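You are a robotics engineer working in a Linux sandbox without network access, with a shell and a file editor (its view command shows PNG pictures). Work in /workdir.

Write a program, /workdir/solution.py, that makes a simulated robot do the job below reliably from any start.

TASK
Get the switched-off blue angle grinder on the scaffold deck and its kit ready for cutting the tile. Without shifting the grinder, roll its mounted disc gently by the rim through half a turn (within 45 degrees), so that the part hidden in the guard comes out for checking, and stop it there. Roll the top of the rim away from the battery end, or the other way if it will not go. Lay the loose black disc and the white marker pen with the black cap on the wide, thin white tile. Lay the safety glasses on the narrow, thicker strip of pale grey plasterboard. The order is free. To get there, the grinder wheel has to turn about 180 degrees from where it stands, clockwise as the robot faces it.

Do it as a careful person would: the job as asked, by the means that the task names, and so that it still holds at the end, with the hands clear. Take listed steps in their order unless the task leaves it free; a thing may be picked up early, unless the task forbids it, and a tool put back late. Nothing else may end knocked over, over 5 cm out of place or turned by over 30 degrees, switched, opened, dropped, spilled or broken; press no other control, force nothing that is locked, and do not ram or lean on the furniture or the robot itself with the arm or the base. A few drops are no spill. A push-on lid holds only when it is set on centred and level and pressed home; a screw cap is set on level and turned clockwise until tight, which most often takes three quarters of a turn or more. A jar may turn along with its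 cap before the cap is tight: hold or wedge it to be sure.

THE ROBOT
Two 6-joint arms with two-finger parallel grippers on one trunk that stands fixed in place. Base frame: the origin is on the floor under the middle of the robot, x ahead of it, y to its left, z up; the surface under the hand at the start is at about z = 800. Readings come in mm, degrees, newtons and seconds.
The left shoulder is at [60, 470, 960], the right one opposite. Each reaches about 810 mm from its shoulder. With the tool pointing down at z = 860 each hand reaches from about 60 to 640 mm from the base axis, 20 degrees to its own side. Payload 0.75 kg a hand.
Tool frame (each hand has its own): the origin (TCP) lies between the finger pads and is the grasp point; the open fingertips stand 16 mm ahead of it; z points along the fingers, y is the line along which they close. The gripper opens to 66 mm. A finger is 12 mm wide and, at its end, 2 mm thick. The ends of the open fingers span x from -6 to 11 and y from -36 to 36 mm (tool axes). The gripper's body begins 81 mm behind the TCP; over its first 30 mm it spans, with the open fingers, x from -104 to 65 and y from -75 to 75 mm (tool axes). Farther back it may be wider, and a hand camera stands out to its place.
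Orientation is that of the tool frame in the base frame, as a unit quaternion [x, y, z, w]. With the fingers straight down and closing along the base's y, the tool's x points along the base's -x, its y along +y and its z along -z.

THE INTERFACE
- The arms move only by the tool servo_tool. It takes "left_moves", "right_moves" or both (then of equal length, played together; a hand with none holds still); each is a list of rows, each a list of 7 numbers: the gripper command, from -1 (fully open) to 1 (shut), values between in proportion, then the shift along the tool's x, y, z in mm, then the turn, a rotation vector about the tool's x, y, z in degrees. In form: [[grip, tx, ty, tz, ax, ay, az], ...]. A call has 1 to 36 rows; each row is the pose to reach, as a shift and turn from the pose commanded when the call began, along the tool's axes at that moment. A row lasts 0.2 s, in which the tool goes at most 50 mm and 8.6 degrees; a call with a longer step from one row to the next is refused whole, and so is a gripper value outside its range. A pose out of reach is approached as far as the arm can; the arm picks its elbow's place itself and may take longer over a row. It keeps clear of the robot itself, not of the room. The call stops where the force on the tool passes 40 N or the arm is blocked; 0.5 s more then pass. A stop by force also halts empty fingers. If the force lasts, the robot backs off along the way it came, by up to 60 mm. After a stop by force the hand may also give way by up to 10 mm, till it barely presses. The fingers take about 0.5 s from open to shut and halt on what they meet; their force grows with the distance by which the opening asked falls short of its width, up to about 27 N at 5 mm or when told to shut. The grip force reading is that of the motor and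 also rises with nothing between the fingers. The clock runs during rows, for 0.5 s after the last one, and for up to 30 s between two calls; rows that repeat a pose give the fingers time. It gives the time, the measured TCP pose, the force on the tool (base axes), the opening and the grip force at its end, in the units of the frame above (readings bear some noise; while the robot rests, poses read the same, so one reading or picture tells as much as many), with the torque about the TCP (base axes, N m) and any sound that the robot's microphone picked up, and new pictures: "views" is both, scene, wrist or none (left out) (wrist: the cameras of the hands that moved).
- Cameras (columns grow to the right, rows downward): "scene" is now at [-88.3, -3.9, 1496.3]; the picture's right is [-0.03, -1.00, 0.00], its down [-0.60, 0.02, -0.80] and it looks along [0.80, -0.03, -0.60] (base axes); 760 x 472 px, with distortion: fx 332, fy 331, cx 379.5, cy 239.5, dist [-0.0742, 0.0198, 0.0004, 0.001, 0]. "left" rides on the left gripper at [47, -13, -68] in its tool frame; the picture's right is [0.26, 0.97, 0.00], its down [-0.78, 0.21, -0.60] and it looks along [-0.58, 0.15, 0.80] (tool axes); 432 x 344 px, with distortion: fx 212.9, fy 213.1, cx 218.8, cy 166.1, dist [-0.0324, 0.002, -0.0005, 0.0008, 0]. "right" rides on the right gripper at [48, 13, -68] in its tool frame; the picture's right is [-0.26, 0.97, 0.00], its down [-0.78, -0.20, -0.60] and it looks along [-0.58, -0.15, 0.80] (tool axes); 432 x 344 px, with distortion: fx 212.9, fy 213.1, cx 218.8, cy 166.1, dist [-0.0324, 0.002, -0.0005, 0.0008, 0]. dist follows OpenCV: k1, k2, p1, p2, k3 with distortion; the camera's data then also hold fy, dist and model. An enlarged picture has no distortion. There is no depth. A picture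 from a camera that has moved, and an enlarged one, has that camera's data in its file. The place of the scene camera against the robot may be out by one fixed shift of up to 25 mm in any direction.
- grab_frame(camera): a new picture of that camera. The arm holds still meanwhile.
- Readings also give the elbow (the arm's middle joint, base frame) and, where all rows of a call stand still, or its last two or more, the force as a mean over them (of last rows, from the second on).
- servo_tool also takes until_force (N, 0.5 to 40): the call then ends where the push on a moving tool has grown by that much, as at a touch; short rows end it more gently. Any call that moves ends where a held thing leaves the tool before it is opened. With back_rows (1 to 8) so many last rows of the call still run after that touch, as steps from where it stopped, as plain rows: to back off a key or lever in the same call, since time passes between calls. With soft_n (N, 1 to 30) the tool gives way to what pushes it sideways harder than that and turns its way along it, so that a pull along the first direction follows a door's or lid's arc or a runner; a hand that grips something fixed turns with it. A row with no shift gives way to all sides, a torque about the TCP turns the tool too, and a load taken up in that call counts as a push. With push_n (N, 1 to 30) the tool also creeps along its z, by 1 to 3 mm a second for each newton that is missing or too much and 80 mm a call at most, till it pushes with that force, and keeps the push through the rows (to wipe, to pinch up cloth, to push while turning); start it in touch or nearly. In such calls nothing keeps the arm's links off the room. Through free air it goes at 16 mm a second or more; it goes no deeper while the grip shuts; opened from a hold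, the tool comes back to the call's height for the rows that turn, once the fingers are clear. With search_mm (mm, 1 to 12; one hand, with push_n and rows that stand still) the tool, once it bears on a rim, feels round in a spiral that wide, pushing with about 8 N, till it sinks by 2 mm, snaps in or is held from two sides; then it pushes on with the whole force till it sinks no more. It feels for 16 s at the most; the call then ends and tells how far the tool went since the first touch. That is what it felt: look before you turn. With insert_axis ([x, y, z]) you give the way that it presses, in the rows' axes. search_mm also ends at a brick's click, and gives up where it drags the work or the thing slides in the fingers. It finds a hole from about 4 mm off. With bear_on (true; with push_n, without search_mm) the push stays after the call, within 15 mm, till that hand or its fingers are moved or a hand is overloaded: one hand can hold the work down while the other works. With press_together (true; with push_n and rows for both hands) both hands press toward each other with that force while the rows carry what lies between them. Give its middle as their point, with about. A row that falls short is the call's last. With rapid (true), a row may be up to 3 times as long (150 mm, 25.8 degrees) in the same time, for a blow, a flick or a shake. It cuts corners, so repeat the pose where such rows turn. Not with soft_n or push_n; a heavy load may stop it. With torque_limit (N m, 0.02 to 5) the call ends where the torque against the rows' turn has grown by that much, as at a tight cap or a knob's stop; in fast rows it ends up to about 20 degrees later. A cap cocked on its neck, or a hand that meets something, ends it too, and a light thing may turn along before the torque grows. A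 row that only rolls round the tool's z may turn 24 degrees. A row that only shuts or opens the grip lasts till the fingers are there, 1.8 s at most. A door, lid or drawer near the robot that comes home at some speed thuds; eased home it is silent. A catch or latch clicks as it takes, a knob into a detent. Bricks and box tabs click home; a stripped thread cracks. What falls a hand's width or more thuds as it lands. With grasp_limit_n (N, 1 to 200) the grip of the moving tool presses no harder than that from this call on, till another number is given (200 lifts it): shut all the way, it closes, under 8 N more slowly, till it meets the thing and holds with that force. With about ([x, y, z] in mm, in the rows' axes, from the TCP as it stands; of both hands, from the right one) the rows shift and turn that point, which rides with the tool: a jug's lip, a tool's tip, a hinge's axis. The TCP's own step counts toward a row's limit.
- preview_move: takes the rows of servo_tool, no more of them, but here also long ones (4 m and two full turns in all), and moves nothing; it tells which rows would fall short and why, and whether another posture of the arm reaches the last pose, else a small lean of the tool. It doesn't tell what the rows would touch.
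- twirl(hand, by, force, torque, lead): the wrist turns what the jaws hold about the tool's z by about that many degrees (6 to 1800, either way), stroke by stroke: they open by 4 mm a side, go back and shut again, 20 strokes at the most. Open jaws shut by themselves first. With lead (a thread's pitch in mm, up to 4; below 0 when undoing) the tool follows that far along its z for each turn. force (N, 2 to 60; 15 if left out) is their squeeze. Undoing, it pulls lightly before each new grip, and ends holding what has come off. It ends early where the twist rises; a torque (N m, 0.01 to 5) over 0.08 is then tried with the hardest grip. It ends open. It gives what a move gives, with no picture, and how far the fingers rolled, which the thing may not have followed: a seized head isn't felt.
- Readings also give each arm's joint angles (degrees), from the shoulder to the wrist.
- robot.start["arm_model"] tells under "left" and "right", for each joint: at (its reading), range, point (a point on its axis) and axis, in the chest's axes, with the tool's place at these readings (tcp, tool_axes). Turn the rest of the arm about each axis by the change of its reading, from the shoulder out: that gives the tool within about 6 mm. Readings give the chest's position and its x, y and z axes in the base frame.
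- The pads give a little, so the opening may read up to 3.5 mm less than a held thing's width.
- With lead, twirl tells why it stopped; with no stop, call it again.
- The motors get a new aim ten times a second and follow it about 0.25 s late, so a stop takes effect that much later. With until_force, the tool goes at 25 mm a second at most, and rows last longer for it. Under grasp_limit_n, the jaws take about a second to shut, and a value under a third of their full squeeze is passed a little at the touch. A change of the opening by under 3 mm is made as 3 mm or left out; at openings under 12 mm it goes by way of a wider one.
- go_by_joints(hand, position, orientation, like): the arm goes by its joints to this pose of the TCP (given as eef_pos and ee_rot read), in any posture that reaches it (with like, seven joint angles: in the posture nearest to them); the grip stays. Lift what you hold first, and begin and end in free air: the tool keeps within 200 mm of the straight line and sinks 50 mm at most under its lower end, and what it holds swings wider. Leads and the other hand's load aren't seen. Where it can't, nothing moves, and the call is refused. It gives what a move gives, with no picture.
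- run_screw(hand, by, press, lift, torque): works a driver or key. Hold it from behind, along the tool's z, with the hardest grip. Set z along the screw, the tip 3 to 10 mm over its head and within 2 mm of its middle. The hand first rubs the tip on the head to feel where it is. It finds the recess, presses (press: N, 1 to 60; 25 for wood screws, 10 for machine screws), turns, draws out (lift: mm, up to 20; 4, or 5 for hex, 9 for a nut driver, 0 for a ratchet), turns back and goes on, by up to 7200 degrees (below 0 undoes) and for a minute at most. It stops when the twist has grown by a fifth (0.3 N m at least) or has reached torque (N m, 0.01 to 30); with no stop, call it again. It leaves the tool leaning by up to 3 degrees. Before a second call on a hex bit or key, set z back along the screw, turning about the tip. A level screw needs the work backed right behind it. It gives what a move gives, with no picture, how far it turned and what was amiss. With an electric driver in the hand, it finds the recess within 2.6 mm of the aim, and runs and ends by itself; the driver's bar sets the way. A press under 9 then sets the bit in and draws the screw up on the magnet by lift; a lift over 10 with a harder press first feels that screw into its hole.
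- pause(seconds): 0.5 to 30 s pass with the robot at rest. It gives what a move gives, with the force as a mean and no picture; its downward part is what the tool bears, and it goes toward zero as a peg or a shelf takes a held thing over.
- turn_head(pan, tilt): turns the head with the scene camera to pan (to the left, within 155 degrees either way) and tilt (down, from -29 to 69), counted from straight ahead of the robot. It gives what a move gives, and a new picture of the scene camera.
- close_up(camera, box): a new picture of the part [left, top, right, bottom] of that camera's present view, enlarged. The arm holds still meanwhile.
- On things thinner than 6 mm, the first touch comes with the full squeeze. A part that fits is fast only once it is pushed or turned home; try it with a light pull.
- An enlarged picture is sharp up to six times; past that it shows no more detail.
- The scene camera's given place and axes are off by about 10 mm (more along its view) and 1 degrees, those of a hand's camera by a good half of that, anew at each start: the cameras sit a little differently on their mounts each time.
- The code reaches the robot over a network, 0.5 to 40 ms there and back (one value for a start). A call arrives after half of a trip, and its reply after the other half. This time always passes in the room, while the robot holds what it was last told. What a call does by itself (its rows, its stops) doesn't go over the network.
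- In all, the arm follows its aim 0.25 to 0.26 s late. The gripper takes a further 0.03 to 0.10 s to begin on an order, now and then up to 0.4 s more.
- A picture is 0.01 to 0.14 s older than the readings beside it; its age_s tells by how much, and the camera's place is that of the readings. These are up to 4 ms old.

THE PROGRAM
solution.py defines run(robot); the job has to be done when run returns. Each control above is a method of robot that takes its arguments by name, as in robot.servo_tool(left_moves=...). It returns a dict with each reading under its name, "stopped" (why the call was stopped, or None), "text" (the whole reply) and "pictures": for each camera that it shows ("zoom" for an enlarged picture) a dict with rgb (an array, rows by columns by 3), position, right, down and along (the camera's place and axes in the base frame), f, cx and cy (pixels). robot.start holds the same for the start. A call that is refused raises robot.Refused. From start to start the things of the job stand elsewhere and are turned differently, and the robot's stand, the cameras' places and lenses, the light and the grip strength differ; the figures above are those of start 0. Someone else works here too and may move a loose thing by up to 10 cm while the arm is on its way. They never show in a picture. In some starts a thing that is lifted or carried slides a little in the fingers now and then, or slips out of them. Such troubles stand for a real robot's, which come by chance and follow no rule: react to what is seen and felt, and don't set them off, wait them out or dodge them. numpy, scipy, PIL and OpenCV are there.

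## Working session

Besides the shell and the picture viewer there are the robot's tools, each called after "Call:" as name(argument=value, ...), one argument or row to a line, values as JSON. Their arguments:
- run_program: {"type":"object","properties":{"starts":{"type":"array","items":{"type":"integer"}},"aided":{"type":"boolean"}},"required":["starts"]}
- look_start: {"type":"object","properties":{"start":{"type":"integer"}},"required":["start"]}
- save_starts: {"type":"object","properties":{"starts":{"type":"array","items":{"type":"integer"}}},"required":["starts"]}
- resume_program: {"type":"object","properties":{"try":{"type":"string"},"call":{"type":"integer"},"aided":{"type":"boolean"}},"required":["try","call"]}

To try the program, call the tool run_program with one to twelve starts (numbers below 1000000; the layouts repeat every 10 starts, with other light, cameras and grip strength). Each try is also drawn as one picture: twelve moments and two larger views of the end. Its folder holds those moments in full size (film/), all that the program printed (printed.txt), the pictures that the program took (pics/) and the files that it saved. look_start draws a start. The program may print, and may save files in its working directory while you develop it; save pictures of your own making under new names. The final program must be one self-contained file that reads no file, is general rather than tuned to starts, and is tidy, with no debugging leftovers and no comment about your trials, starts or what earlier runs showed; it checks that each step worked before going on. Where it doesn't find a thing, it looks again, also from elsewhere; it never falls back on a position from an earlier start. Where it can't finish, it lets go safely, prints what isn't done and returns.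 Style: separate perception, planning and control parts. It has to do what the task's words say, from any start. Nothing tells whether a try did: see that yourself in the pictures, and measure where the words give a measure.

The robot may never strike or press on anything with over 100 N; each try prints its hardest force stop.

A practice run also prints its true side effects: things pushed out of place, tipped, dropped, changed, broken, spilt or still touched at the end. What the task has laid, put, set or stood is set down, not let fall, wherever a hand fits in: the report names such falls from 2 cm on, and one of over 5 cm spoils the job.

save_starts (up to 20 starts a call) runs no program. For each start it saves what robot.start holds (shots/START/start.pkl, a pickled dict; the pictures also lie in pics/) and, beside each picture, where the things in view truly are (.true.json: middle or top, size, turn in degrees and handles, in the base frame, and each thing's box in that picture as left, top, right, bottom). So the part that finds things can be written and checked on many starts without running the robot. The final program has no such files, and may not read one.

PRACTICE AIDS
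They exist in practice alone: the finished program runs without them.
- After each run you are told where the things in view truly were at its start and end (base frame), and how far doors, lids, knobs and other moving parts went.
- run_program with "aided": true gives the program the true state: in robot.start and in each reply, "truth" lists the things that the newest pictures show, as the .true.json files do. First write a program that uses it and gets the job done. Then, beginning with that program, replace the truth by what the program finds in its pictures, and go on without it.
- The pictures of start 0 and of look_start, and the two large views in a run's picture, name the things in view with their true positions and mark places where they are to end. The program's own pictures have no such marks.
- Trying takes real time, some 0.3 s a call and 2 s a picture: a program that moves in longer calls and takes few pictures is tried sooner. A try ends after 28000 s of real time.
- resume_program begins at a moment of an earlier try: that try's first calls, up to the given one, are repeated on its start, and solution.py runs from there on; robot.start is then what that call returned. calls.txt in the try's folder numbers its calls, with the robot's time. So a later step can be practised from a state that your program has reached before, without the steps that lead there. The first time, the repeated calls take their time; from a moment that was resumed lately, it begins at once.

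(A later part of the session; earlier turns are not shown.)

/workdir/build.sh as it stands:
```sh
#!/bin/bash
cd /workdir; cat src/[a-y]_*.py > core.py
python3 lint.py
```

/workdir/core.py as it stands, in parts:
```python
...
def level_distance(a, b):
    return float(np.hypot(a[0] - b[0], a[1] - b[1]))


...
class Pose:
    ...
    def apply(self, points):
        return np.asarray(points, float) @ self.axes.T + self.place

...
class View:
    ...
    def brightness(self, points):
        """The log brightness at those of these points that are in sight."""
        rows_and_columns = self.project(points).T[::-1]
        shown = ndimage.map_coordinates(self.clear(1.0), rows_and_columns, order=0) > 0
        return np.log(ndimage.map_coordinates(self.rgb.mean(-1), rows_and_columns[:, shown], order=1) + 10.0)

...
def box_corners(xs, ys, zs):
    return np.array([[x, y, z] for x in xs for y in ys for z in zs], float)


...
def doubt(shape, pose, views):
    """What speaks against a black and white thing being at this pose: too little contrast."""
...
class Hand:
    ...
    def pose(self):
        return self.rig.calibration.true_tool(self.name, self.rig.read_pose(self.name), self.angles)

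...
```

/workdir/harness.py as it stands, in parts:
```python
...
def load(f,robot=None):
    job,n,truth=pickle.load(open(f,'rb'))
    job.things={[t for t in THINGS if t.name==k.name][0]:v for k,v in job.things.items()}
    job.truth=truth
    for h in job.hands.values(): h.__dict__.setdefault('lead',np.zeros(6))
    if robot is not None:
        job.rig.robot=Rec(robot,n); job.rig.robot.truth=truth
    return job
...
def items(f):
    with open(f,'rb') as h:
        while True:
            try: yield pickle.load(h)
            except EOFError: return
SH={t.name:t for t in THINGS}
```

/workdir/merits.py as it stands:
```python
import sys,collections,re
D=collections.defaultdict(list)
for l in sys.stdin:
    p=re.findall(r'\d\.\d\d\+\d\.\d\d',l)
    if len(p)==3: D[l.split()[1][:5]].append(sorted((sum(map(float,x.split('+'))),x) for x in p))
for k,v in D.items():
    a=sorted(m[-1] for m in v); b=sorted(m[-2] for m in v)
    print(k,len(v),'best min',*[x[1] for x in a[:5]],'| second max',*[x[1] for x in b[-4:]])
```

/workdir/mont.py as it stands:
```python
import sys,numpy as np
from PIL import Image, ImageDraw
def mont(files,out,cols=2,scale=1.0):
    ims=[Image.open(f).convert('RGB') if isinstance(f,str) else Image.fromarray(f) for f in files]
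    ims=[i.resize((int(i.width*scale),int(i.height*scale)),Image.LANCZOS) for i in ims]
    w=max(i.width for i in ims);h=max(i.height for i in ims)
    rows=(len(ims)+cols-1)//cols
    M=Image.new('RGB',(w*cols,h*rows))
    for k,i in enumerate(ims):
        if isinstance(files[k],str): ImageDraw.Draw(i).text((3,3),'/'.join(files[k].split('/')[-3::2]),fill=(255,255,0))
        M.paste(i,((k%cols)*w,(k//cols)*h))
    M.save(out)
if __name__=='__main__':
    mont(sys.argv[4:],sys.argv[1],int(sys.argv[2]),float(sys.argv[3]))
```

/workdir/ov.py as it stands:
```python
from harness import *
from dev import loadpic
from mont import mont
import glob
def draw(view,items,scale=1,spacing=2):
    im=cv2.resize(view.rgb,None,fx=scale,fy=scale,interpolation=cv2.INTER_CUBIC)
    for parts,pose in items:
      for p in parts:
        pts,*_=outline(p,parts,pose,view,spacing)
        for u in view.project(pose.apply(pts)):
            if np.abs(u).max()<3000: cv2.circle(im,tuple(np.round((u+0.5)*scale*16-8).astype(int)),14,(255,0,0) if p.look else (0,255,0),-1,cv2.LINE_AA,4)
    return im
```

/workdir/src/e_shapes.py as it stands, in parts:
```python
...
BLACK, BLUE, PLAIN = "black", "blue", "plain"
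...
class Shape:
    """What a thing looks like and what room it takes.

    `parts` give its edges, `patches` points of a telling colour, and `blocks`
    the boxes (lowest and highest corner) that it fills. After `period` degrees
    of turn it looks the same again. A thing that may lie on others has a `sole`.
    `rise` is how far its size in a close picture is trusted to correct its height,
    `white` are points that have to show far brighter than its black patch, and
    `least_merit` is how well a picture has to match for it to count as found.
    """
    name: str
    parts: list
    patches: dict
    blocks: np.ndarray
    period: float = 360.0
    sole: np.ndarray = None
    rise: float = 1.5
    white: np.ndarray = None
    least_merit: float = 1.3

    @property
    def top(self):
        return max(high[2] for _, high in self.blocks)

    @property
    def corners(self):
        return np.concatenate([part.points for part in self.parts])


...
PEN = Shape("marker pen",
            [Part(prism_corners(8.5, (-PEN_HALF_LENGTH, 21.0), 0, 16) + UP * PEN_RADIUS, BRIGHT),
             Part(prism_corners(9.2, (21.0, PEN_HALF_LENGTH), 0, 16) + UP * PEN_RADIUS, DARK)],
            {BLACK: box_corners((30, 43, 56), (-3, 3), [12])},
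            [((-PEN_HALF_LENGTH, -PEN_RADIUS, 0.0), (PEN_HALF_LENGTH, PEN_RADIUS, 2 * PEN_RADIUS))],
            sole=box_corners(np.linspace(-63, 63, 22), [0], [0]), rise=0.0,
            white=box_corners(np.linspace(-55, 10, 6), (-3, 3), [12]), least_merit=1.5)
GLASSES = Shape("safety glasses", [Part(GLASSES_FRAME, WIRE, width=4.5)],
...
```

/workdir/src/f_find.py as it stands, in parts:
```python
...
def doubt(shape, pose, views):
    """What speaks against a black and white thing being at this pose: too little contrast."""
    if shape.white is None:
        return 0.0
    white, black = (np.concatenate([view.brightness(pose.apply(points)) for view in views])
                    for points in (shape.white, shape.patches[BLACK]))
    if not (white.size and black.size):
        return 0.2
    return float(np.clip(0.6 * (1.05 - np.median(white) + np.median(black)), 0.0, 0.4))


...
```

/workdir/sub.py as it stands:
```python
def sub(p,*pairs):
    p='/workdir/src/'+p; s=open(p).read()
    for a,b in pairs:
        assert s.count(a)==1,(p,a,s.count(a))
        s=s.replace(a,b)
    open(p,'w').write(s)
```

Call:
run_program(
  starts=[30,31,32,33,38,39,45,46],
  aided=true,
)

```text
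start 30: the program ran to its end; ended at 440 s after 235 calls; force stops 0; side effects: none; picture: runs/021_start30/film.png
truly, at the start (base frame, mm): grinder wheel middle [485.0, -198.0, 851.0], turned to -0.0 degrees (shut 0.0, open 360.0); grinding disc middle [572.0, -327.0, 803.0], turned 30.0 degrees; wall tile middle [426.0, -17.0, 803.0], turned 87.0 degrees; marker pen middle [646.0, -134.0, 809.0], turned 36.0 degrees; safety glasses middle [366.0, 325.0, 813.0], turned 83.0 degrees; plasterboard strip middle [673.0, 128.0, 810.0], turned -122.0 degrees; angle grinder switch middle [394.0, -298.0, 877.0], turned to -0.0 degrees (shut 0.0, open 60.0); angle grinder middle [396.0, -317.0, 836.0], turned 67.0 degrees; battery pack middle [336.0, -423.0, 845.0], turned 67.0 degrees; pack A catch middle [316.0, -472.0, 844.0], turned to -0.0 degrees (shut 0.0, open 28.0); tape measure middle [705.0, -354.0, 818.0], turned -40.0 degrees; steel square middle [660.0, 36.0, 802.0], turned -22.0 degrees
truly, at the end (base frame, mm): grinder wheel middle [486.0, -198.0, 851.0], turned to 181.0 degrees (shut 0.0, open 360.0); grinding disc middle [396.0, -11.0, 810.0], turned 115.0 degrees; wall tile middle [426.0, -17.0, 803.0], turned 87.0 degrees; marker pen middle [494.0, -23.0, 816.0], turned 87.0 degrees; safety glasses middle [666.0, 131.0, 829.0], turned 56.0 degrees; plasterboard strip middle [673.0, 128.0, 810.0], turned -122.0 degrees; pack A catch middle [316.0, -471.0, 844.0], turned to -0.0 degrees (shut 0.0, open 28.0); battery pack middle [337.0, -423.0, 845.0], turned 66.0 degrees; angle grinder switch middle [395.0, -298.0, 877.0], turned to -0.0 degrees (shut 0.0, open 60.0); angle grinder middle [397.0, -318.0, 836.0], turned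 66.0 degrees; cordless screwdriver chuck middle [596.0, 578.0, 824.0], turned to -0.0 degrees (shut 0.0, open 360.0); long stud offcut middle [514.0, 763.0, 815.0], turned -89.0 degrees; screwdriver direction switch middle [668.0, 531.0, 855.0], turned to -0.0 degrees (shut 0.0, open 60.0)
truly, parts that move: grinder wheel turns from 0 (shut) to 360 (open) degrees: -0 at the start, -0.8 to 181 on the way, 181 at the end; angle grinder switch turns from 0 (shut) to 60 (open) degrees: -0 at the start, -0 to -0 on the way, -0 at the end; pack A catch turns from 0 (shut) to 28 (open) degrees: -0 at the start, -0 to -0 on the way, -0 at the end; cordless screwdriver chuck turns from 0 (shut) to 360 (open) degrees: -0 at the start, -0 to -0 on the way, -0 at the end; screwdriver direction switch turns from 0 (shut) to 60 (open) degrees: -0 at the start, -0 to -0 on the way, -0 at the end
Setback: the safety glasses is not where it was.
Done: all three things are laid, and the wheel has turned by 177 degrees.

start 31: the program ran to its end; ended at 415 s after 223 calls; force stops 0; side effects: none; picture: runs/021_start31/film.png
truly, at the start (base frame, mm): grinder wheel middle [435.0, -198.0, 851.0], turned to -0.0 degrees (shut 0.0, open 360.0); grinding disc middle [522.0, -327.0, 803.0], turned 30.0 degrees; wall tile middle [371.0, 37.0, 803.0], turned 112.0 degrees; marker pen middle [544.0, -171.0, 809.0], turned -101.0 degrees; safety glasses middle [398.0, 261.0, 813.0], turned -178.0 degrees; plasterboard strip middle [623.0, 128.0, 810.0], turned -122.0 degrees; angle grinder switch middle [344.0, -298.0, 877.0], turned to -0.0 degrees (shut 0.0, open 60.0); angle grinder middle [346.0, -317.0, 836.0], turned 67.0 degrees; battery pack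 middle [286.0, -423.0, 845.0], turned 67.0 degrees; pack A catch middle [266.0, -472.0, 844.0], turned to -0.0 degrees (shut 0.0, open 28.0); steel square middle [610.0, 36.0, 802.0], turned -22.0 degrees
truly, at the end (base frame, mm): grinder wheel middle [434.0, -198.0, 851.0], turned to 195.9 degrees (shut 0.0, open 360.0); grinding disc middle [344.0, 10.0, 810.0], turned 144.0 degrees; wall tile middle [368.0, 36.0, 803.0], turned 112.0 degrees; marker pen middle [431.0, 59.0, 816.0], turned -69.0 degrees; safety glasses middle [607.0, 134.0, 829.0], turned 63.0 degrees; plasterboard strip middle [623.0, 128.0, 810.0], turned -122.0 degrees; pack A catch middle [266.0, -472.0, 844.0], turned to -0.0 degrees (shut 0.0, open 28.0); battery pack middle [286.0, -423.0, 845.0], turned 67.0 degrees; angle grinder switch middle [344.0, -298.0, 877.0], turned to -0.0 degrees (shut 0.0, open 60.0); cordless screwdriver chuck middle [546.0, 578.0, 824.0], turned to -0.0 degrees (shut 0.0, open 360.0); angle grinder middle [346.0, -317.0, 836.0], turned 67.0 degrees; screwdriver direction switch middle [618.0, 531.0, 855.0], turned to -0.0 degrees (shut 0.0, open 60.0); long stud offcut middle [464.0, 763.0, 815.0], turned -89.0 degrees; cordless screwdriver run button middle [625.0, 557.0, 824.0], slid to -0.0 (shut 0.0, open 4.0); cordless screwdriver middle [644.0, 543.0, 824.0], turned 144.0 degrees; carpenter pencil middle [630.0, -600.0, 803.0], turned 0.0 degrees
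truly, parts that move: grinder wheel turns from 0 (shut) to 360 (open) degrees: -0 at the start, -0 to 195.9 on the way, 195.9 at the end; angle grinder switch turns from 0 (shut) to 60 (open) degrees: -0 at the start, -0 to -0 on the way, -0 at the end; pack A catch turns from 0 (shut) to 28 (open) degrees: -0 at the start, -0 to -0 on the way, -0 at the end; cordless screwdriver chuck turns from 0 (shut) to 360 (open) degrees: -0 at the start, -0 to -0 on the way, -0 at the end; screwdriver direction switch turns from 0 (shut) to 60 (open) degrees: -0 at the start, -0 to -0 on the way, -0 at the end; cordless screwdriver run button slides from 0 (shut) to 4 (open) mm: -0 at the start, -0 to -0 on the way, -0 at the end
Done: all three things are laid, and the wheel has turned by 182 degrees.

start 32: the program ran to its end; ended at 465 s after 244 calls; force stops 0; side effects: none; picture: runs/021_start32/film.png
truly, at the start (base frame, mm): grinder wheel middle [435.0, -148.0, 851.0], turned to -0.0 degrees (shut 0.0, open 360.0); grinding disc middle [522.0, -277.0, 803.0], turned 30.0 degrees; wall tile middle [362.0, 92.0, 803.0], turned 106.0 degrees; marker pen middle [560.0, -66.0, 809.0], turned -36.0 degrees; safety glasses middle [373.0, 349.0, 813.0], turned 118.0 degrees; plasterboard strip middle [623.0, 178.0, 810.0], turned -122.0 degrees; angle grinder switch middle [344.0, -248.0, 877.0], turned to -0.0 degrees (shut 0.0, open 60.0); angle grinder middle [346.0, -267.0, 836.0], turned 67.0 degrees; battery pack middle [286.0, -373.0, 845.0], turned 67.0 degrees; pack A catch middle [266.0, -422.0, 844.0], turned to -0.0 degrees (shut 0.0, open 28.0); tape measure middle [655.0, -304.0, 818.0], turned -40.0 degrees; steel square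 middle [610.0, 86.0, 802.0], turned -22.0 degrees
truly, at the end (base frame, mm): grinder wheel middle [436.0, -148.0, 851.0], turned to 182.2 degrees (shut 0.0, open 360.0); grinding disc middle [334.0, 68.0, 810.0], turned -158.0 degrees; wall tile middle [359.0, 90.0, 803.0], turned 107.0 degrees; marker pen middle [427.0, 107.0, 816.0], turned -73.0 degrees; safety glasses middle [612.0, 183.0, 829.0], turned 57.0 degrees; plasterboard strip middle [623.0, 178.0, 810.0], turned -122.0 degrees; pack A catch middle [266.0, -421.0, 844.0], turned to -0.0 degrees (shut 0.0, open 28.0); battery pack middle [286.0, -373.0, 845.0], turned 67.0 degrees; angle grinder switch middle [345.0, -248.0, 877.0], turned to -0.0 degrees (shut 0.0, open 60.0); cordless screwdriver chuck middle [546.0, 628.0, 824.0], turned to -0.0 degrees (shut 0.0, open 360.0); screwdriver direction switch middle [618.0, 581.0, 855.0], turned to -0.0 degrees (shut 0.0, open 60.0); angle grinder middle [347.0, -267.0, 836.0], turned 67.0 degrees; long stud offcut middle [464.0, 813.0, 815.0], turned -89.0 degrees; carpenter pencil middle [630.0, -550.0, 803.0], turned 0.0 degrees; cordless screwdriver middle [644.0, 593.0, 824.0], turned 144.0 degrees
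truly, parts that move: grinder wheel turns from 0 (shut) to 360 (open) degrees: -0 at the start, -0.3 to 182.2 on the way, 182.2 at the end; angle grinder switch turns from 0 (shut) to 60 (open) degrees: -0 at the start, -0 to -0 on the way, -0 at the end; pack A catch turns from 0 (shut) to 28 (open) degrees: -0 at the start, -0 to -0 on the way, -0 at the end; cordless screwdriver chuck turns from 0 (shut) to 360 (open) degrees: -0 at the start, -0 to -0 on the way, -0 at the end; screwdriver direction switch turns from 0 (shut) to 60 (open) degrees: -0 at the start, -0 to -0 on the way, -0 at the end
Setback: the loose disc is not where it was.
Done: all three things are laid, and the wheel has turned by 181 degrees.

start 33: the program ran to its end; ended at 402 s after 223 calls; force stops 0; side effects: none; picture: runs/021_start33/film.png
truly, at the start (base frame, mm): grinder wheel middle [485.0, -198.0, 851.0], turned to -0.0 degrees (shut 0.0, open 360.0); grinding disc middle [572.0, -327.0, 803.0], turned 30.0 degrees; wall tile middle [407.0, -32.0, 803.0], turned 95.0 degrees; marker pen middle [626.0, -63.0, 809.0], turned -155.0 degrees; safety glasses middle [464.0, 259.0, 813.0], turned -45.0 degrees; plasterboard strip middle [673.0, 128.0, 810.0], turned -122.0 degrees; angle grinder switch middle [394.0, -298.0, 877.0], turned to -0.0 degrees (shut 0.0, open 60.0); angle grinder middle [396.0, -317.0, 836.0], turned 67.0 degrees; battery pack middle [336.0, -423.0, 845.0], turned 67.0 degrees; pack A catch middle [316.0, -472.0, 844.0], turned to -0.0 degrees (shut 0.0, open 28.0); steel square middle [660.0, 36.0, 802.0], turned -22.0 degrees; tape measure middle [705.0, -354.0, 818.0], turned -40.0 degrees
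truly, at the end (base frame, mm): grinder wheel middle [485.0, -198.0, 851.0], turned to 187.5 degrees (shut 0.0, open 360.0); grinding disc middle [371.0, -17.0, 810.0], turned 120.0 degrees; wall tile middle [407.0, -32.0, 803.0], turned 95.0 degrees; marker pen middle [475.0, -23.0, 816.0], turned -85.0 degrees; safety glasses middle [670.0, 134.0, 829.0], turned 56.0 degrees; plasterboard strip middle [673.0, 128.0, 810.0], turned -122.0 degrees; pack A catch middle [316.0, -472.0, 844.0], turned to -0.0 degrees (shut 0.0, open 28.0); battery pack middle [336.0, -423.0, 845.0], turned 67.0 degrees; angle grinder switch middle [394.0, -298.0, 877.0], turned to -0.0 degrees (shut 0.0, open 60.0); angle grinder middle [396.0, -317.0, 836.0], turned 67.0 degrees; cordless screwdriver chuck middle [596.0, 578.0, 824.0], turned to -0.0 degrees (shut 0.0, open 360.0); long stud offcut middle [514.0, 763.0, 815.0], turned -89.0 degrees; screwdriver direction switch middle [668.0, 531.0, 855.0], turned to -0.0 degrees (shut 0.0, open 60.0)
truly, parts that move: grinder wheel turns from 0 (shut) to 360 (open) degrees: -0 at the start, -0.1 to 187.5 on the way, 187.5 at the end; angle grinder switch turns from 0 (shut) to 60 (open) degrees: -0 at the start, -0 to -0 on the way, -0 at the end; pack A catch turns from 0 (shut) to 28 (open) degrees: -0 at the start, -0 to -0 on the way, -0 at the end; cordless screwdriver chuck turns from 0 (shut) to 360 (open) degrees: -0 at the start, -0 to -0 on the way, -0 at the end; screwdriver direction switch turns from 0 (shut) to 60 (open) degrees: -0 at the start, -0 to -0 on the way, -0 at the end
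Done: all three things are laid, and the wheel has turned by 177 degrees.

start 38: the program ran to its end; ended at 445 s after 235 calls; force stops 0; side effects: none; picture: runs/021_start38/film.png
truly, at the start (base frame, mm): grinder wheel middle [485.0, -148.0, 851.0], turned to -0.0 degrees (shut 0.0, open 360.0); grinding disc middle [572.0, -277.0, 803.0], turned 30.0 degrees; wall tile middle [413.0, 95.0, 803.0], turned 6.0 degrees; marker pen middle [593.0, -16.0, 809.0], turned 21.0 degrees; safety glasses middle [386.0, 303.0, 813.0], turned 107.0 degrees; plasterboard strip middle [673.0, 178.0, 810.0], turned -122.0 degrees; angle grinder switch middle [394.0, -248.0, 877.0], turned to -0.0 degrees (shut 0.0, open 60.0); angle grinder middle [396.0, -267.0, 836.0], turned 67.0 degrees; battery pack middle [336.0, -373.0, 845.0], turned 67.0 degrees; pack A catch middle [316.0, -422.0, 844.0], turned to -0.0 degrees (shut 0.0, open 28.0); steel square middle [660.0, 86.0, 802.0], turned -22.0 degrees
truly, at the end (base frame, mm): grinder wheel middle [485.0, -148.0, 851.0], turned to 184.3 degrees (shut 0.0, open 360.0); grinding disc middle [401.0, 59.0, 810.0], turned -26.0 degrees; wall tile middle [414.0, 92.0, 803.0], turned 6.0 degrees; marker pen middle [395.0, 151.0, 816.0], turned 21.0 degrees; safety glasses middle [667.0, 183.0, 829.0], turned 57.0 degrees; plasterboard strip middle [673.0, 178.0, 810.0], turned -122.0 degrees; pack A catch middle [316.0, -422.0, 844.0], turned to -0.0 degrees (shut 0.0, open 28.0); battery pack middle [336.0, -373.0, 845.0], turned 67.0 degrees; angle grinder switch middle [395.0, -248.0, 877.0], turned to -0.0 degrees (shut 0.0, open 60.0); cordless screwdriver chuck middle [596.0,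 628.0, 824.0], turned to -0.0 degrees (shut 0.0, open 360.0); angle grinder middle [396.0, -267.0, 836.0], turned 67.0 degrees; screwdriver direction switch middle [668.0, 581.0, 855.0], turned to -0.0 degrees (shut 0.0, open 60.0); long stud offcut middle [514.0, 813.0, 815.0], turned -89.0 degrees
truly, parts that move: grinder wheel turns from 0 (shut) to 360 (open) degrees: -0 at the start, -0.4 to 184.3 on the way, 184.3 at the end; angle grinder switch turns from 0 (shut) to 60 (open) degrees: -0 at the start, -0 to -0 on the way, -0 at the end; pack A catch turns from 0 (shut) to 28 (open) degrees: -0 at the start, -0 to -0 on the way, -0 at the end; cordless screwdriver chuck turns from 0 (shut) to 360 (open) degrees: -0 at the start, -0 to -0 on the way, -0 at the end; screwdriver direction switch turns from 0 (shut) to 60 (open) degrees: -0 at the start, -0 to -0 on the way, -0 at the end
Setback: the loose disc is not where it was.
Done: all three things are laid, and the wheel has turned by 181 degrees.

start 39: the program ran to its end; ended at 482 s after 261 calls; force stops 0; side effects: none; picture: runs/021_start39/film.png
truly, at the start (base frame, mm): grinder wheel middle [435.0, -148.0, 851.0], turned to -0.0 degrees (shut 0.0, open 360.0); grinding disc middle [522.0, -277.0, 803.0], turned 30.0 degrees; wall tile middle [369.0, 81.0, 803.0], turned -105.0 degrees; marker pen middle [619.0, -55.0, 809.0], turned 152.0 degrees; safety glasses middle [373.0, 295.0, 813.0], turned 137.0 degrees; plasterboard strip middle [623.0, 178.0, 810.0], turned -122.0 degrees; angle grinder switch middle [344.0, -248.0, 877.0], turned to -0.0 degrees (shut 0.0, open 60.0); angle grinder middle [346.0, -267.0, 836.0], turned 67.0 degrees; battery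 pack middle [286.0, -373.0, 845.0], turned 67.0 degrees; pack A catch middle [266.0, -422.0, 844.0], turned to -0.0 degrees (shut 0.0, open 28.0); steel square middle [610.0, 86.0, 802.0], turned -22.0 degrees
truly, at the end (base frame, mm): grinder wheel middle [436.0, -148.0, 851.0], turned to 182.1 degrees (shut 0.0, open 360.0); grinding disc middle [336.0, 74.0, 810.0], turned 167.0 degrees; wall tile middle [369.0, 81.0, 803.0], turned -105.0 degrees; marker pen middle [438.0, 62.0, 816.0], turned -105.0 degrees; safety glasses middle [612.0, 182.0, 829.0], turned 63.0 degrees; plasterboard strip middle [623.0, 178.0, 810.0], turned -122.0 degrees; pack A catch middle [266.0, -421.0, 844.0], turned to -0.0 degrees (shut 0.0, open 28.0); battery pack middle [287.0, -373.0, 845.0], turned 66.0 degrees; angle grinder switch middle [345.0, -248.0, 877.0], turned to -0.0 degrees (shut 0.0, open 60.0); cordless screwdriver chuck middle [546.0, 628.0, 824.0], turned to -0.0 degrees (shut 0.0, open 360.0); angle grinder middle [347.0, -268.0, 836.0], turned 66.0 degrees; screwdriver direction switch middle [618.0, 581.0, 855.0], turned to -0.0 degrees (shut 0.0, open 60.0); long stud offcut middle [464.0, 813.0, 815.0], turned -89.0 degrees; carpenter pencil middle [630.0, -550.0, 803.0], turned 0.0 degrees
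truly, parts that move: grinder wheel turns from 0 (shut) to 360 (open) degrees: -0 at the start, -1.2 to 182.1 on the way, 182.1 at the end; angle grinder switch turns from 0 (shut) to 60 (open) degrees: -0 at the start, -0 to -0 on the way, -0 at the end; pack A catch turns from 0 (shut) to 28 (open) degrees: -0 at the start, -0 to -0 on the way, -0 at the end; screwdriver direction switch turns from 0 (shut) to 60 (open) degrees: -0 at the start, -0 to -0 on the way, -0 at the end; cordless screwdriver chuck turns from 0 (shut) to 360 (open) degrees: -0 at the start, -0 to -0 on the way, -0 at the end
Setback: the right arm stopped in row 5 (right hand): the held thing left the tool; the commanded pose is now the measured one.
Done: all three things are laid, and the wheel has turned by 179 degrees.

start 45: the program ran to its end; ended at 555 s after 277 calls; force stops 0; side effects: none; picture: runs/021_start45/film.png
truly, at the start (base frame, mm): grinder wheel middle [485.0, -148.0, 851.0], turned to -0.0 degrees (shut 0.0, open 360.0); grinding disc middle [572.0, -277.0, 803.0], turned 30.0 degrees; wall tile middle [412.0, 116.0, 803.0], turned -85.0 degrees; marker pen middle [647.0, -111.0, 809.0], turned 37.0 degrees; safety glasses middle [417.0, 320.0, 813.0], turned 124.0 degrees; plasterboard strip middle [673.0, 178.0, 810.0], turned -122.0 degrees; angle grinder switch middle [394.0, -248.0, 877.0], turned to -0.0 degrees (shut 0.0, open 60.0); angle grinder middle [396.0, -267.0, 836.0], turned 67.0 degrees; battery pack middle [336.0, -373.0, 845.0], turned 67.0 degrees; pack A catch middle [316.0, -422.0, 844.0], turned to -0.0 degrees (shut 0.0, open 28.0); steel square middle [660.0, 86.0, 802.0], turned -22.0 degrees
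truly, at the end (base frame, mm): grinder wheel middle [485.0, -148.0, 851.0], turned to 184.4 degrees (shut 0.0, open 360.0); grinding disc middle [386.0, 96.0, 810.0], turned 41.0 degrees; wall tile middle [412.0, 116.0, 803.0], turned -85.0 degrees; marker pen middle [475.0, 110.0, 816.0], turned 80.0 degrees; safety glasses middle [661.0, 180.0, 829.0], turned 63.0 degrees; plasterboard strip middle [673.0, 178.0, 810.0], turned -122.0 degrees; pack A catch middle [316.0, -422.0, 844.0], turned to -0.0 degrees (shut 0.0, open 28.0); battery pack middle [337.0, -373.0, 845.0], turned 67.0 degrees; angle grinder switch middle [395.0, -248.0, 877.0], turned to -0.0 degrees (shut 0.0, open 60.0); cordless screwdriver chuck middle [596.0, 628.0, 824.0], turned to -0.0 degrees (shut 0.0, open 360.0); angle grinder middle [397.0, -267.0, 836.0], turned 67.0 degrees; screwdriver direction switch middle [668.0, 581.0, 855.0], turned to -0.0 degrees (shut 0.0, open 60.0); long stud offcut middle [514.0, 813.0, 815.0], turned -89.0 degrees
truly, parts that move: grinder wheel turns from 0 (shut) to 360 (open) degrees: -0 at the start, -0.4 to 184.4 on the way, 184.4 at the end; angle grinder switch turns from 0 (shut) to 60 (open) degrees: -0 at the start, -0 to -0 on the way, -0 at the end; pack A catch turns from 0 (shut) to 28 (open) degrees: -0 at the start, -0 to -0 on the way, -0 at the end; cordless screwdriver chuck turns from 0 (shut) to 360 (open) degrees: -0 at the start, -0 to -0 on the way, -0 at the end; screwdriver direction switch turns from 0 (shut) to 60 (open) degrees: -0 at the start, -0 to -0 on the way, -0 at the end
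Setback: the marker pen is not where it was.
Setback: the marker pen is not where it was.
Setback: the marker pen is not where it was.
Done: all three things are laid, and the wheel has turned by 178 degrees.

start 46: the program ran to its end; ended at 441 s after 235 calls; force stops 0; side effects: none; picture: runs/021_start46/film.png
truly, at the start (base frame, mm): grinder wheel middle [435.0, -98.0, 851.0], turned to -0.0 degrees (shut 0.0, open 360.0); grinding disc middle [522.0, -227.0, 803.0], turned 30.0 degrees; wall tile middle [354.0, 133.0, 803.0], turned -95.0 degrees; marker pen middle [574.0, 23.0, 809.0], turned 43.0 degrees; safety glasses middle [362.0, 343.0, 813.0], turned -54.0 degrees; plasterboard strip middle [623.0, 228.0, 810.0], turned -122.0 degrees; angle grinder switch middle [344.0, -198.0, 877.0], turned to -0.0 degrees (shut 0.0, open 60.0); angle grinder middle [346.0, -217.0, 836.0], turned 67.0 degrees; battery pack middle [286.0, -323.0, 845.0], turned 67.0 degrees; pack A catch middle [266.0, -372.0, 844.0], turned to -0.0 degrees (shut 0.0, open 28.0); steel square middle [610.0, 136.0, 802.0], turned -22.0 degrees; tape measure middle [655.0, -254.0, 818.0], turned -40.0 degrees
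truly, at the end (base frame, mm): grinder wheel middle [436.0, -98.0, 851.0], turned to 197.0 degrees (shut 0.0, open 360.0); grinding disc middle [322.0, 124.0, 810.0], turned -47.0 degrees; wall tile middle [351.0, 137.0, 803.0], turned -95.0 degrees; marker pen middle [420.0, 118.0, 816.0], turned 83.0 degrees; safety glasses middle [613.0, 236.0, 829.0], turned 57.0 degrees; plasterboard strip middle [623.0, 228.0, 810.0], turned -122.0 degrees; pack A catch middle [266.0, -371.0, 844.0], turned to -0.0 degrees (shut 0.0, open 28.0); battery pack middle [287.0, -323.0, 845.0], turned 66.0 degrees; cordless screwdriver chuck middle [546.0, 678.0, 824.0], turned to -0.0 degrees (shut 0.0, open 360.0); angle grinder switch middle [345.0, -198.0, 877.0], turned to -0.0 degrees (shut 0.0, open 60.0); screwdriver direction switch middle [618.0, 631.0, 855.0], turned to -0.0 degrees (shut 0.0, open 60.0); carpenter pencil middle [630.0, -500.0, 803.0], turned 0.0 degrees; angle grinder middle [347.0, -218.0, 836.0], turned 66.0 degrees; cordless screwdriver middle [644.0, 643.0, 824.0], turned 144.0 degrees
truly, parts that move: grinder wheel turns from 0 (shut) to 360 (open) degrees: -0 at the start, -0.5 to 197 on the way, 197 at the end; angle grinder switch turns from 0 (shut) to 60 (open) degrees: -0 at the start, -0 to -0 on the way, -0 at the end; pack A catch turns from 0 (shut) to 28 (open) degrees: -0 at the start, -0 to -0 on the way, -0 at the end; cordless screwdriver chuck turns from 0 (shut) to 360 (open) degrees: -0 at the start, -0 to -0 on the way, -0 at the end; screwdriver direction switch turns from 0 (shut) to 60 (open) degrees: -0 at the start, -0 to -0 on the way, -0 at the end
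Done: all three things are laid, and the wheel has turned by 179 degrees.
```

```bash
cd /workdir; grep -E "near marke|^marker pen|search marke" runs/021_start45/log.txt | cut -c1-150; grep -h "near marke" runs/021_*/log.txt | grep -o "sup [0-9.-]*" | sort | uniq -c | paste -sd' '; cat runs/021_*/log.txt | grep "^  search" | python3 merits.py
cat > v7.py <<'E'
from harness import *
from ov import draw
import sys
L=[x for x in items(sys.argv[1]+'/near.pkl') if x[1]==sys.argv[2]]
ims=[]
for k in map(int,sys.argv[3:]):
    n,name,g,views,fit,t=L[k]; ims.append(draw(views[0],[(SH[name].parts,fit.pose)],1,6)); print(k,fit.support,doubt(SH[name],fit.pose,views))
cv2.imwrite('tmp/v.png',np.hstack(ims)[...,::-1])
E
```

```text
  search marke 0.93+0.82 0.86+0.44 0.83+0.17 
marker pen [ 653.  -119.2  800. ] 36.6 true [647.0, -111.0, 809.0] 37.0 d [ 6.  -8.2]
  search marke 0.93+0.82 0.86+0.43 0.83+0.18 
marker pen [ 650.2 -119.8  800. ] 36.6 true [647.0, -111.0, 809.0] 37.0 d [ 3.2 -8.8]
   near marke moved [-0.4  1.3  0. ] 0 z 800.0 sup 0.83 n92 d [ 2.8 -7.4]
   near marke moved [-2.5 -8.6  0. ] -5 z 800.0 sup -0.03 n87 d [-34.7  11. ]
  search marke 0.92+0.85 0.86+0.40 0.83+0.19 
marker pen [ 700.9 -162.2  800. ] 9.7 true [699.0, -154.0, 809.0] 11.0 d [ 1.9 -8.2]
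   near marke moved [0.1 0.3 0. ] 0 z 800.0 sup 0.79 n92 d [ 2.  -7.9]
   near marke moved [0.2 0.1 0. ] 0 z 800.0 sup 0.75 n92 d [ 2.2 -7.8]
   near marke moved [-0.6 -0.2  0. ] 0 z 800.0 sup 0.43 n92 d [ 1.6 -7.9]
  search marke 0.92+0.85 0.87+0.44 0.83+0.17 
marker pen [ 701.1 -162.2  800. ] 9.7 true [699.0, -154.0, 809.0] 11.0 d [ 2.1 -8.2]
   near marke moved [-0.4  0.   0. ] 0 z 800.0 sup 0.80 n92 d [ 1.7 -8.2]
   near marke moved [0.3 0.1 0. ] 0 z 800.0 sup 0.66 n92 d [ 2.1 -8.1]
   near marke moved [0.4 0.5 0. ] 0 z 800.0 sup 0.42 n92 d [ 2.5 -7.5]
  search marke 0.92+0.84 0.86+0.42 0.83+0.23 
marker pen [ 702.  -161.7  800. ] 9.7 true [699.0, -154.0, 809.0] 11.0 d [ 3.  -7.7]
  search marke 0.92+0.87 0.86+0.39 0.83+0.18 
marker pen [ 699.5 -160.   800. ] 10.0 true [699.0, -154.0, 809.0] 11.0 d [ 0.5 -6. ]
  search marke 0.91+0.87 0.85+0.41 0.83+0.21 
marker pen [ 699.9 -160.   800. ] 10.0 true [699.0, -154.0, 809.0] 11.0 d [ 0.9 -6. ]
   near marke moved [ 0.2 -0.1  0. ] 0 z 800.0 sup 0.80 n92 d [ 1.2 -6.1]
   near marke moved [-0.3 -0.   0. ] 0 z 800.0 sup 0.77 n92 d [ 0.8 -6.1]
   near marke moved [-0.3  0.   0. ] 0 z 800.0 sup 0.57 n92 d [ 0.5 -6.1]
  search marke 0.90+0.83 0.85+0.45 0.83+0.16 
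marker pen [478.2 109.4 807. ] 79.6 true [475.0, 110.0, 816.0] 80.0 d [ 3.2 -0.6]
      1 sup -0.03       1 sup 0.42       1 sup 0.43       1 sup 0.57       1 sup 0.60       1 sup 0.66       1 sup 0.71       1 sup 0.72       1 sup 0.74       1 sup 0.75       2 sup 0.77       5 sup 0.79       5 sup 0.80       3 sup 0.82       1 sup 0.83       1 sup 0.86       1 sup 0.87       1 sup 0.88       2 sup 0.89       1 sup 0.90
tile 47 best min 0.66+0.84 0.74+0.86 0.65+0.99 0.67+0.97 0.65+1.00 | second max 0.60+0.76 0.60+0.78 0.60+0.78 0.61+0.78
plast 47 best min 0.66+0.73 0.66+0.74 0.69+0.78 0.68+0.79 0.68+0.79 | second max 0.59+0.53 0.59+0.54 0.66+0.48 0.60+0.59
grind 47 best min 0.82+0.60 0.85+0.84 0.87+0.83 0.87+0.83 0.82+1.00 | second max 0.66+0.79 0.84+1.00 0.84+1.00 0.84+1.00
loose 47 best min 0.77+0.70 0.81+1.00 0.81+1.00 0.81+1.00 0.81+1.00 | second max 0.79+0.45 0.78+0.47 0.80+0.45 0.80+0.45
marke 47 best min 0.92+0.78 0.92+0.78 0.92+0.78 0.91+0.80 0.92+0.80 | second max 0.84+0.51 0.84+0.54 0.85+0.55 0.84+0.57
safet 47 best min 0.92+0.75 0.92+0.75 0.93+0.75 0.93+0.76 0.93+0.76 | second max 0.71+0.28 0.71+0.28 0.71+0.30 0.71+0.30
```

```bash
cd /workdir; export OMP_NUM_THREADS=1; python3 v7.py runs/021_start45 "marker pen" 2 4 7
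```

```text
2 0.7934782608695652 0.0
4 0.4260869565217391 0.4
7 0.41521739130434776 0.4
```

View /workdir/tmp/v.png

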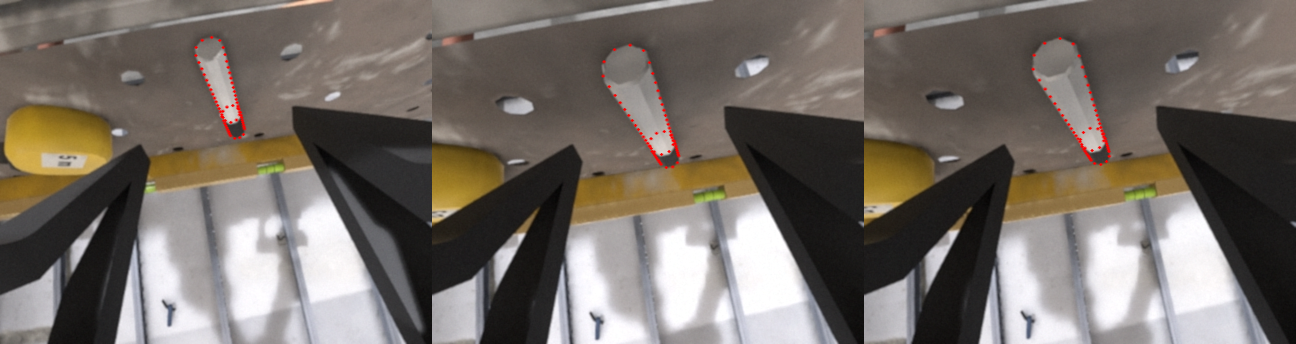

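```bash
cd /workdir; export OMP_NUM_THREADS=1; python3 - <<'E'
from sub import sub
sub('e_shapes.py',('''    `white` are points that have to show far brighter than its black patch, and
''','''    `contrast` holds white points and black points that have to show far apart, and
'''),('    white: np.ndarray = None\n','    contrast: list = None\n'),
('''rise=0.0,
            white=box_corners(np.linspace(-55, 10, 6), (-3, 3), [12]), least_merit=1.5)''','''rise=0.0, least_merit=1.5,
            contrast=[box_corners(np.linspace(*xs, 6), (-1, 1), [16.0]) for xs in ((-55, 10), (35, 58))])'''))
sub('f_find.py',("shape.white is None","shape.contrast is None"),("for points in (shape.white, shape.patches[BLACK]))","for points in shape.contrast)"))
E
./build.sh; cat > v6.py <<'E'
from harness import *
import glob
def con(pose,views):
    w,b=(np.concatenate([v.brightness(pose.apply(p)) for v in views]) for p in PEN.contrast)
    return np.median(w)-np.median(b) if len(w) and len(b) else np.nan
R=[(d<20,con(f.pose,views),sc+f.support-doubt(PEN,f.pose,views)) for name,sc,f,d,views in pickle.load(open('tmp/pens.pkl','rb'))]
print('true',np.sort([c for t,c,m in R if t]).round(2).tolist()); print('false merits',np.sort([m for t,c,m in R if not t])[::-1][:10].round(2).tolist())
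for f in sorted(glob.glob('runs/0[12][169]_*/near.pkl')):
    print(f[5:16],*['%.2f'%(con(fit.pose,views)) for n,name,g,views,fit,t in items(f) if name=='marker pen'],end=' | ')
E
python3 v6.py; ./brief.sh runs/021_start39 runs/021_start38 | cut -c1-260 | grep -v "^ *$"
```

```text
true [0.54, 1.16, 1.2, 1.21, 1.22, 1.24, 1.25, 1.25, 1.25, 1.26, 1.26, 1.27, 1.27, 1.28, 1.29, 1.29, 1.29, 1.32]
false merits [1.45, 1.37, 1.35, 1.33, 1.31, 1.31, 1.3, 1.3, 1.3, 1.29]
016_start22 1.21 0.20 1.27 1.13 1.05 | 016_start23 1.31 1.43 1.43 | 016_start29 1.20 1.27 1.34 | 019_start24 1.36 1.37 1.36 | 019_start25 1.22 1.19 1.13 | 019_start26 1.19 1.12 1.07 | 019_start27 1.35 1.29 1.28 | 021_start30 1.20 1.14 1.08 | 021_start31 1.28 1.44 1.42 | 021_start32 1.17 1.09 1.02 | 021_start33 1.35 1.35 1.32 | 021_start38 1.13 1.05 0.99 | 021_start39 1.26 1.32 1.34 | 021_start45 1.20 -0.09 1.18 1.06 0.94 1.15 1.06 0.98 1.16 1.07 0.97 | 021_start46 1.19 1.15 0.97 | ##### runs/021_start39
tile [4.9 -2. ] | plasterboard strip [15.1 -3.7] | grinder [4.1 -3.8] | loose disc [4.1 -6.5] | marker pen [8. -6.1] | safety glasses [8.7 -2.5] | 
-- see_to loose disc
tile z800.3 s0.99 [5.4-2.7];loose z798.5 s0.70 [0.1-5.9];loose z798.8 s0.65 [-0.4-6.1];loose zsup sn47 -6.];
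 #66 r n2 tip [534.3 -315.1 800.3] e[1.2 -0.6 5.4] F [13. 3. 16.] w 61.9 0.0 slack 82 
 #67 r n1 tip [533. -311.8 800.4] e[-0.1 2.6 2.1] F [-24. -9. 12.] w 54.1 0.6 slack 82 
 #68 r n3 tip [533.3 -310.6 800.5] F [-18. -5. 11.] w 47.9 32.8 slack 81 
 #70 r n5 tip [556.9 -268.5 839.4] e[1.5 -0.1 1.3] F [-10. -4. -2.] w 0.0 25.8 slack 41 stopped in row 5 (right hand): the held thing left the tool; the commanded pose is now the measured one
 SETBACK in carry : the right arm stopped in row 5 (right hand): the held thing left the tool; the commanded pose is now the measured one
 SETBACK in see_to : the right arm stopped in row 5 (right hand): the held thing left the tool; the commanded pose is now the measured one
-- let_go
-- see_to loose disc
tile z801.3 s0.89 [5.-4.2];loose z798.0 s0.76 [0.9-6.9];loose zsup sn61 -7.];loose zsup sn59 -7.];
 #100 r n2 tip [527.3 -213.4 800.1] e[0.7 0.7 5.6] F [13. 8. 17.] w 62.2 0.5 slack 48 
 #101 r n1 tip [526.5 -212.2 800.2] e[-0.1 2. 2. ] F [-20. -10. 10.] w 55.1 3.0 slack 48 
 #102 r n3 tip [526.4 -212. 800.2] F [-23. -11. 10.] w 47.9 32.9 slack 48 
-- see_to marker pen
tile z800.8 s0.96 [4.1-4.2];marke z800.0 s0.88 [2.5-7.4];marke z800.0 s0.89 [2.5-7.3];marke z800.0 s0.90 [2.5-7.4];
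 #142 r n2 tip [593.8 -44.6 810.8] e[1.3 0.2 5.9] F [-19. -18. 7.] w 29.9 0.0 slack 28 
 #143 r n1 tip [593.2 -44.6 809.7] e[0.7 0.2 1. ] F [-20. -18. 7.] w 23.8 0.0 slack 28 
 #144 r n3 tip [593.2 -44.5 808.7] F [-6. -4. 8.] w 16.7 32.8 slack 28 
-- see_to safety glasses
plast z804.9 s0.99 [3.-7.3];safet z800.3 s0.88 [3.5-4.7];safet z800.0 s0.92 [3.4-4.6];safet z800.0 s0.98 [3.4-4.5];
 #178 l n3 tip [401.2 298.9 819.5] e[0.2 0.2 0. ] F [-3. 1. 5.] w 23.8 0.1 slack 245 
 #179 l n2 tip [403.9 300.2 814.9] e[0.3 -0.8 0.4] F [-4. 2. 4.] w 23.8 0.1 slack 244 
 #180 l n3 tip [405.4 300.6 814.4] F [0. -0. 4.] w 4.4 13.2 slack 243 
 search plast 0.69+0.84 0.55+0.48 0.55+0.47 ;-- see_to grinder
grind z798.3 s0.94 [1.-4.5];36.3/36.3 73.2/73.5 108.7/110.1 144.6/146.8 178.9/182.1  search plast 0.69+0.84 0.55+0.50 0.55+0.46 ;
##### runs/021_start38
tile [-1.4 -1.8] | plasterboard strip [9.4 -1.6] | grinder [-1.9 -2.8] | loose disc [-0.3 -4.7] | marker pen [1.4 -3.8] | safety glasses [0.4 -2. ] | 
-- see_to loose disc
tile z799.5 s0.98 [1.1-1.2];loose z799.4 s0.92 [-2.2-2.6];loose z799.8 s0.96 [-2.2-2.5];loose z802.6 s0.38 [-11.4-51.8]; SETBACK in pick : the loose disc is not where it was
 SETBACK in see_to : the loose disc is not where it was
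-- let_go
 search grind 0.82+0.60 0.66+0.52 0.65+0.44 ; search loose 0.78+0.47 0.77+0.70 0.69+0.40 ;-- see_to loose disc
tile z800.2 s0.93 [-0.1-1.1];loose z799.1 s0.84 [-2.1-2.7];loose z799.8 s0.82 [-2.4-2.7];loose z799.8 s0.83 [-2.9-2.8];
 #82 r n3 tip [583.1 -215.9 801.9] e[-0.7 0.8 2.5] F [-3. -1. 10.] w 61.7 0.0 slack 50 
 #83 r n1 tip [584.8 -216.5 802. ] e[1. 0.1 2.1] F [-19. -8. 8.] w 54.2 1.6 slack 49 
 #84 r n3 tip [586.3 -215.4 801.9] F [-23. -10. 6.] w 48.1 33.1 slack 48 
-- see_to marker pen
tile z799.8 s0.97 [-2.-1.9];marke z800.0 s0.79 [-0.9-2.8];marke z800.0 s0.80 [-1.-3.];marke z800.0 s0.77 [-0.9-2.8];
 #117 r n3 tip [572.8 -26.8 807.3] e[1.5 0.4 3.4] F [7. 9. 8.] w 34.7 0.0 slack 26 
 #118 r n1 tip [571.7 -26.3 806.2] e[0.4 1. 0.9] F [-2. -2. 6.] w 23.6 0.0 slack 27 
 #119 r n3 tip [571.3 -26.2 806.1] F [-15. -18. 3.] w 16.0 32.7 slack 26 
-- see_to safety glasses
plast z805.6 s1.00 [-1.1-3.4];safet z799.9 s0.87 [-1.9-1.9];safet z800.0 s0.93 [-1.9-1.9];safet zsup sn52 -2.];
 #152 l n2 tip [402.8 319.9 820.8] e[-0.2 0.6 0.9] F [-9. 6. 5.] w 23.9 0.1 slack 304 
 #153 l n2 tip [407. 320.4 815.9] e[0.4 -0.4 0.6] F [-9. 5. 6.] w 23.9 0.0 slack 302 
 #154 l n3 tip [407.9 319.2 815.8] F [-8. 6. 4.] w 5.2 14.7 slack 302 
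 search plast 0.66+0.74 0.55+0.52 0.54+0.51 ;-- see_to grinder
grind z799.5 s0.99 [-3.3-1.8];37.0/38.2 74.3/74.9 110.5/110.9 144.2/146.6 180.8/184.3  search plast 0.66+0.73 0.55+0.52 0.54+0.52 ;
```

```bash
cd /workdir; export OMP_NUM_THREADS=1; cat > nears.py <<'E'
from harness import *
import glob,sys,collections
D=collections.defaultdict(list)
for f in sorted(sum((glob.glob(p+'/near.pkl') for p in sys.argv[1:]),[])):
    for n,name,g,views,fit,t in items(f): D[name].append((fit.support,level_distance(fit.pose.place,g.place),f[5:16].replace('_start','/'),n))
for k,v in D.items(): print(k[:6],len(v),' '.join('%.2f(%.0fmm %s#%d)'%x for x in sorted(v)[:9]),'| max move ok %.1f'%max(x[1] for x in v if x[0]>0.55))
E
python3 nears.py 'runs/01[69]_*' 'runs/021_*'; python3 v7.py runs/021_start39 "loose disc" 0 1 2
```

```text
tile 42 0.67(3mm 019/27#141) 0.78(2mm 019/26#54) 0.80(5mm 019/24#82) 0.84(4mm 021/33#91) 0.87(1mm 016/23#52) 0.87(4mm 021/46#54) 0.88(3mm 021/31#53) 0.89(1mm 019/24#111) 0.89(2mm 021/39#83) | max move ok 4.8
loose  67 0.16(12mm 019/26#61) 0.29(13mm 021/32#58) 0.29(12mm 019/27#60) 0.38(17mm 021/38#60) 0.65(0mm 021/39#58) 0.70(4mm 021/39#56) 0.71(0mm 019/25#63) 0.71(1mm 021/46#63) 0.72(5mm 016/22#56) | max move ok 5.3
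marker 55 -0.03(9mm 021/45#96) 0.33(7mm 016/22#97) 0.42(1mm 021/45#134) 0.43(1mm 021/45#115) 0.57(0mm 021/45#250) 0.60(4mm 021/46#111) 0.66(0mm 021/45#132) 0.69(0mm 019/27#147) 0.70(8mm 016/23#97) | max move ok 9.0
plaste 16 0.84(9mm 016/29#128) 0.87(10mm 016/23#126) 0.89(9mm 019/27#184) 0.89(6mm 019/26#143) 0.90(5mm 021/46#138) 0.95(11mm 021/33#127) 0.96(8mm 016/22#143) 0.97(5mm 021/30#141) 0.98(6mm 021/32#150) | max move ok 10.5
safety 47 0.00(0mm 021/30#129) 0.72(3mm 019/25#144) 0.73(0mm 019/25#146) 0.74(2mm 016/29#131) 0.75(0mm 021/46#146) 0.75(4mm 021/45#149) 0.77(0mm 016/29#135) 0.78(0mm 019/25#148) 0.81(0mm 021/45#151) | max move ok 8.6
grinde 15 0.92(2mm 019/26#185) 0.92(1mm 021/33#168) 0.93(0mm 019/24#224) 0.93(1mm 021/45#185) 0.93(2mm 021/46#180) 0.94(1mm 021/30#180) 0.94(1mm 021/31#168) 0.94(1mm 021/39#206) 0.99(1mm 016/23#167) | max move ok 2.4
0 0.6981132075471698 0.0
1 0.6530612244897959 0.0
2 0.7446808510638298 0.0
```

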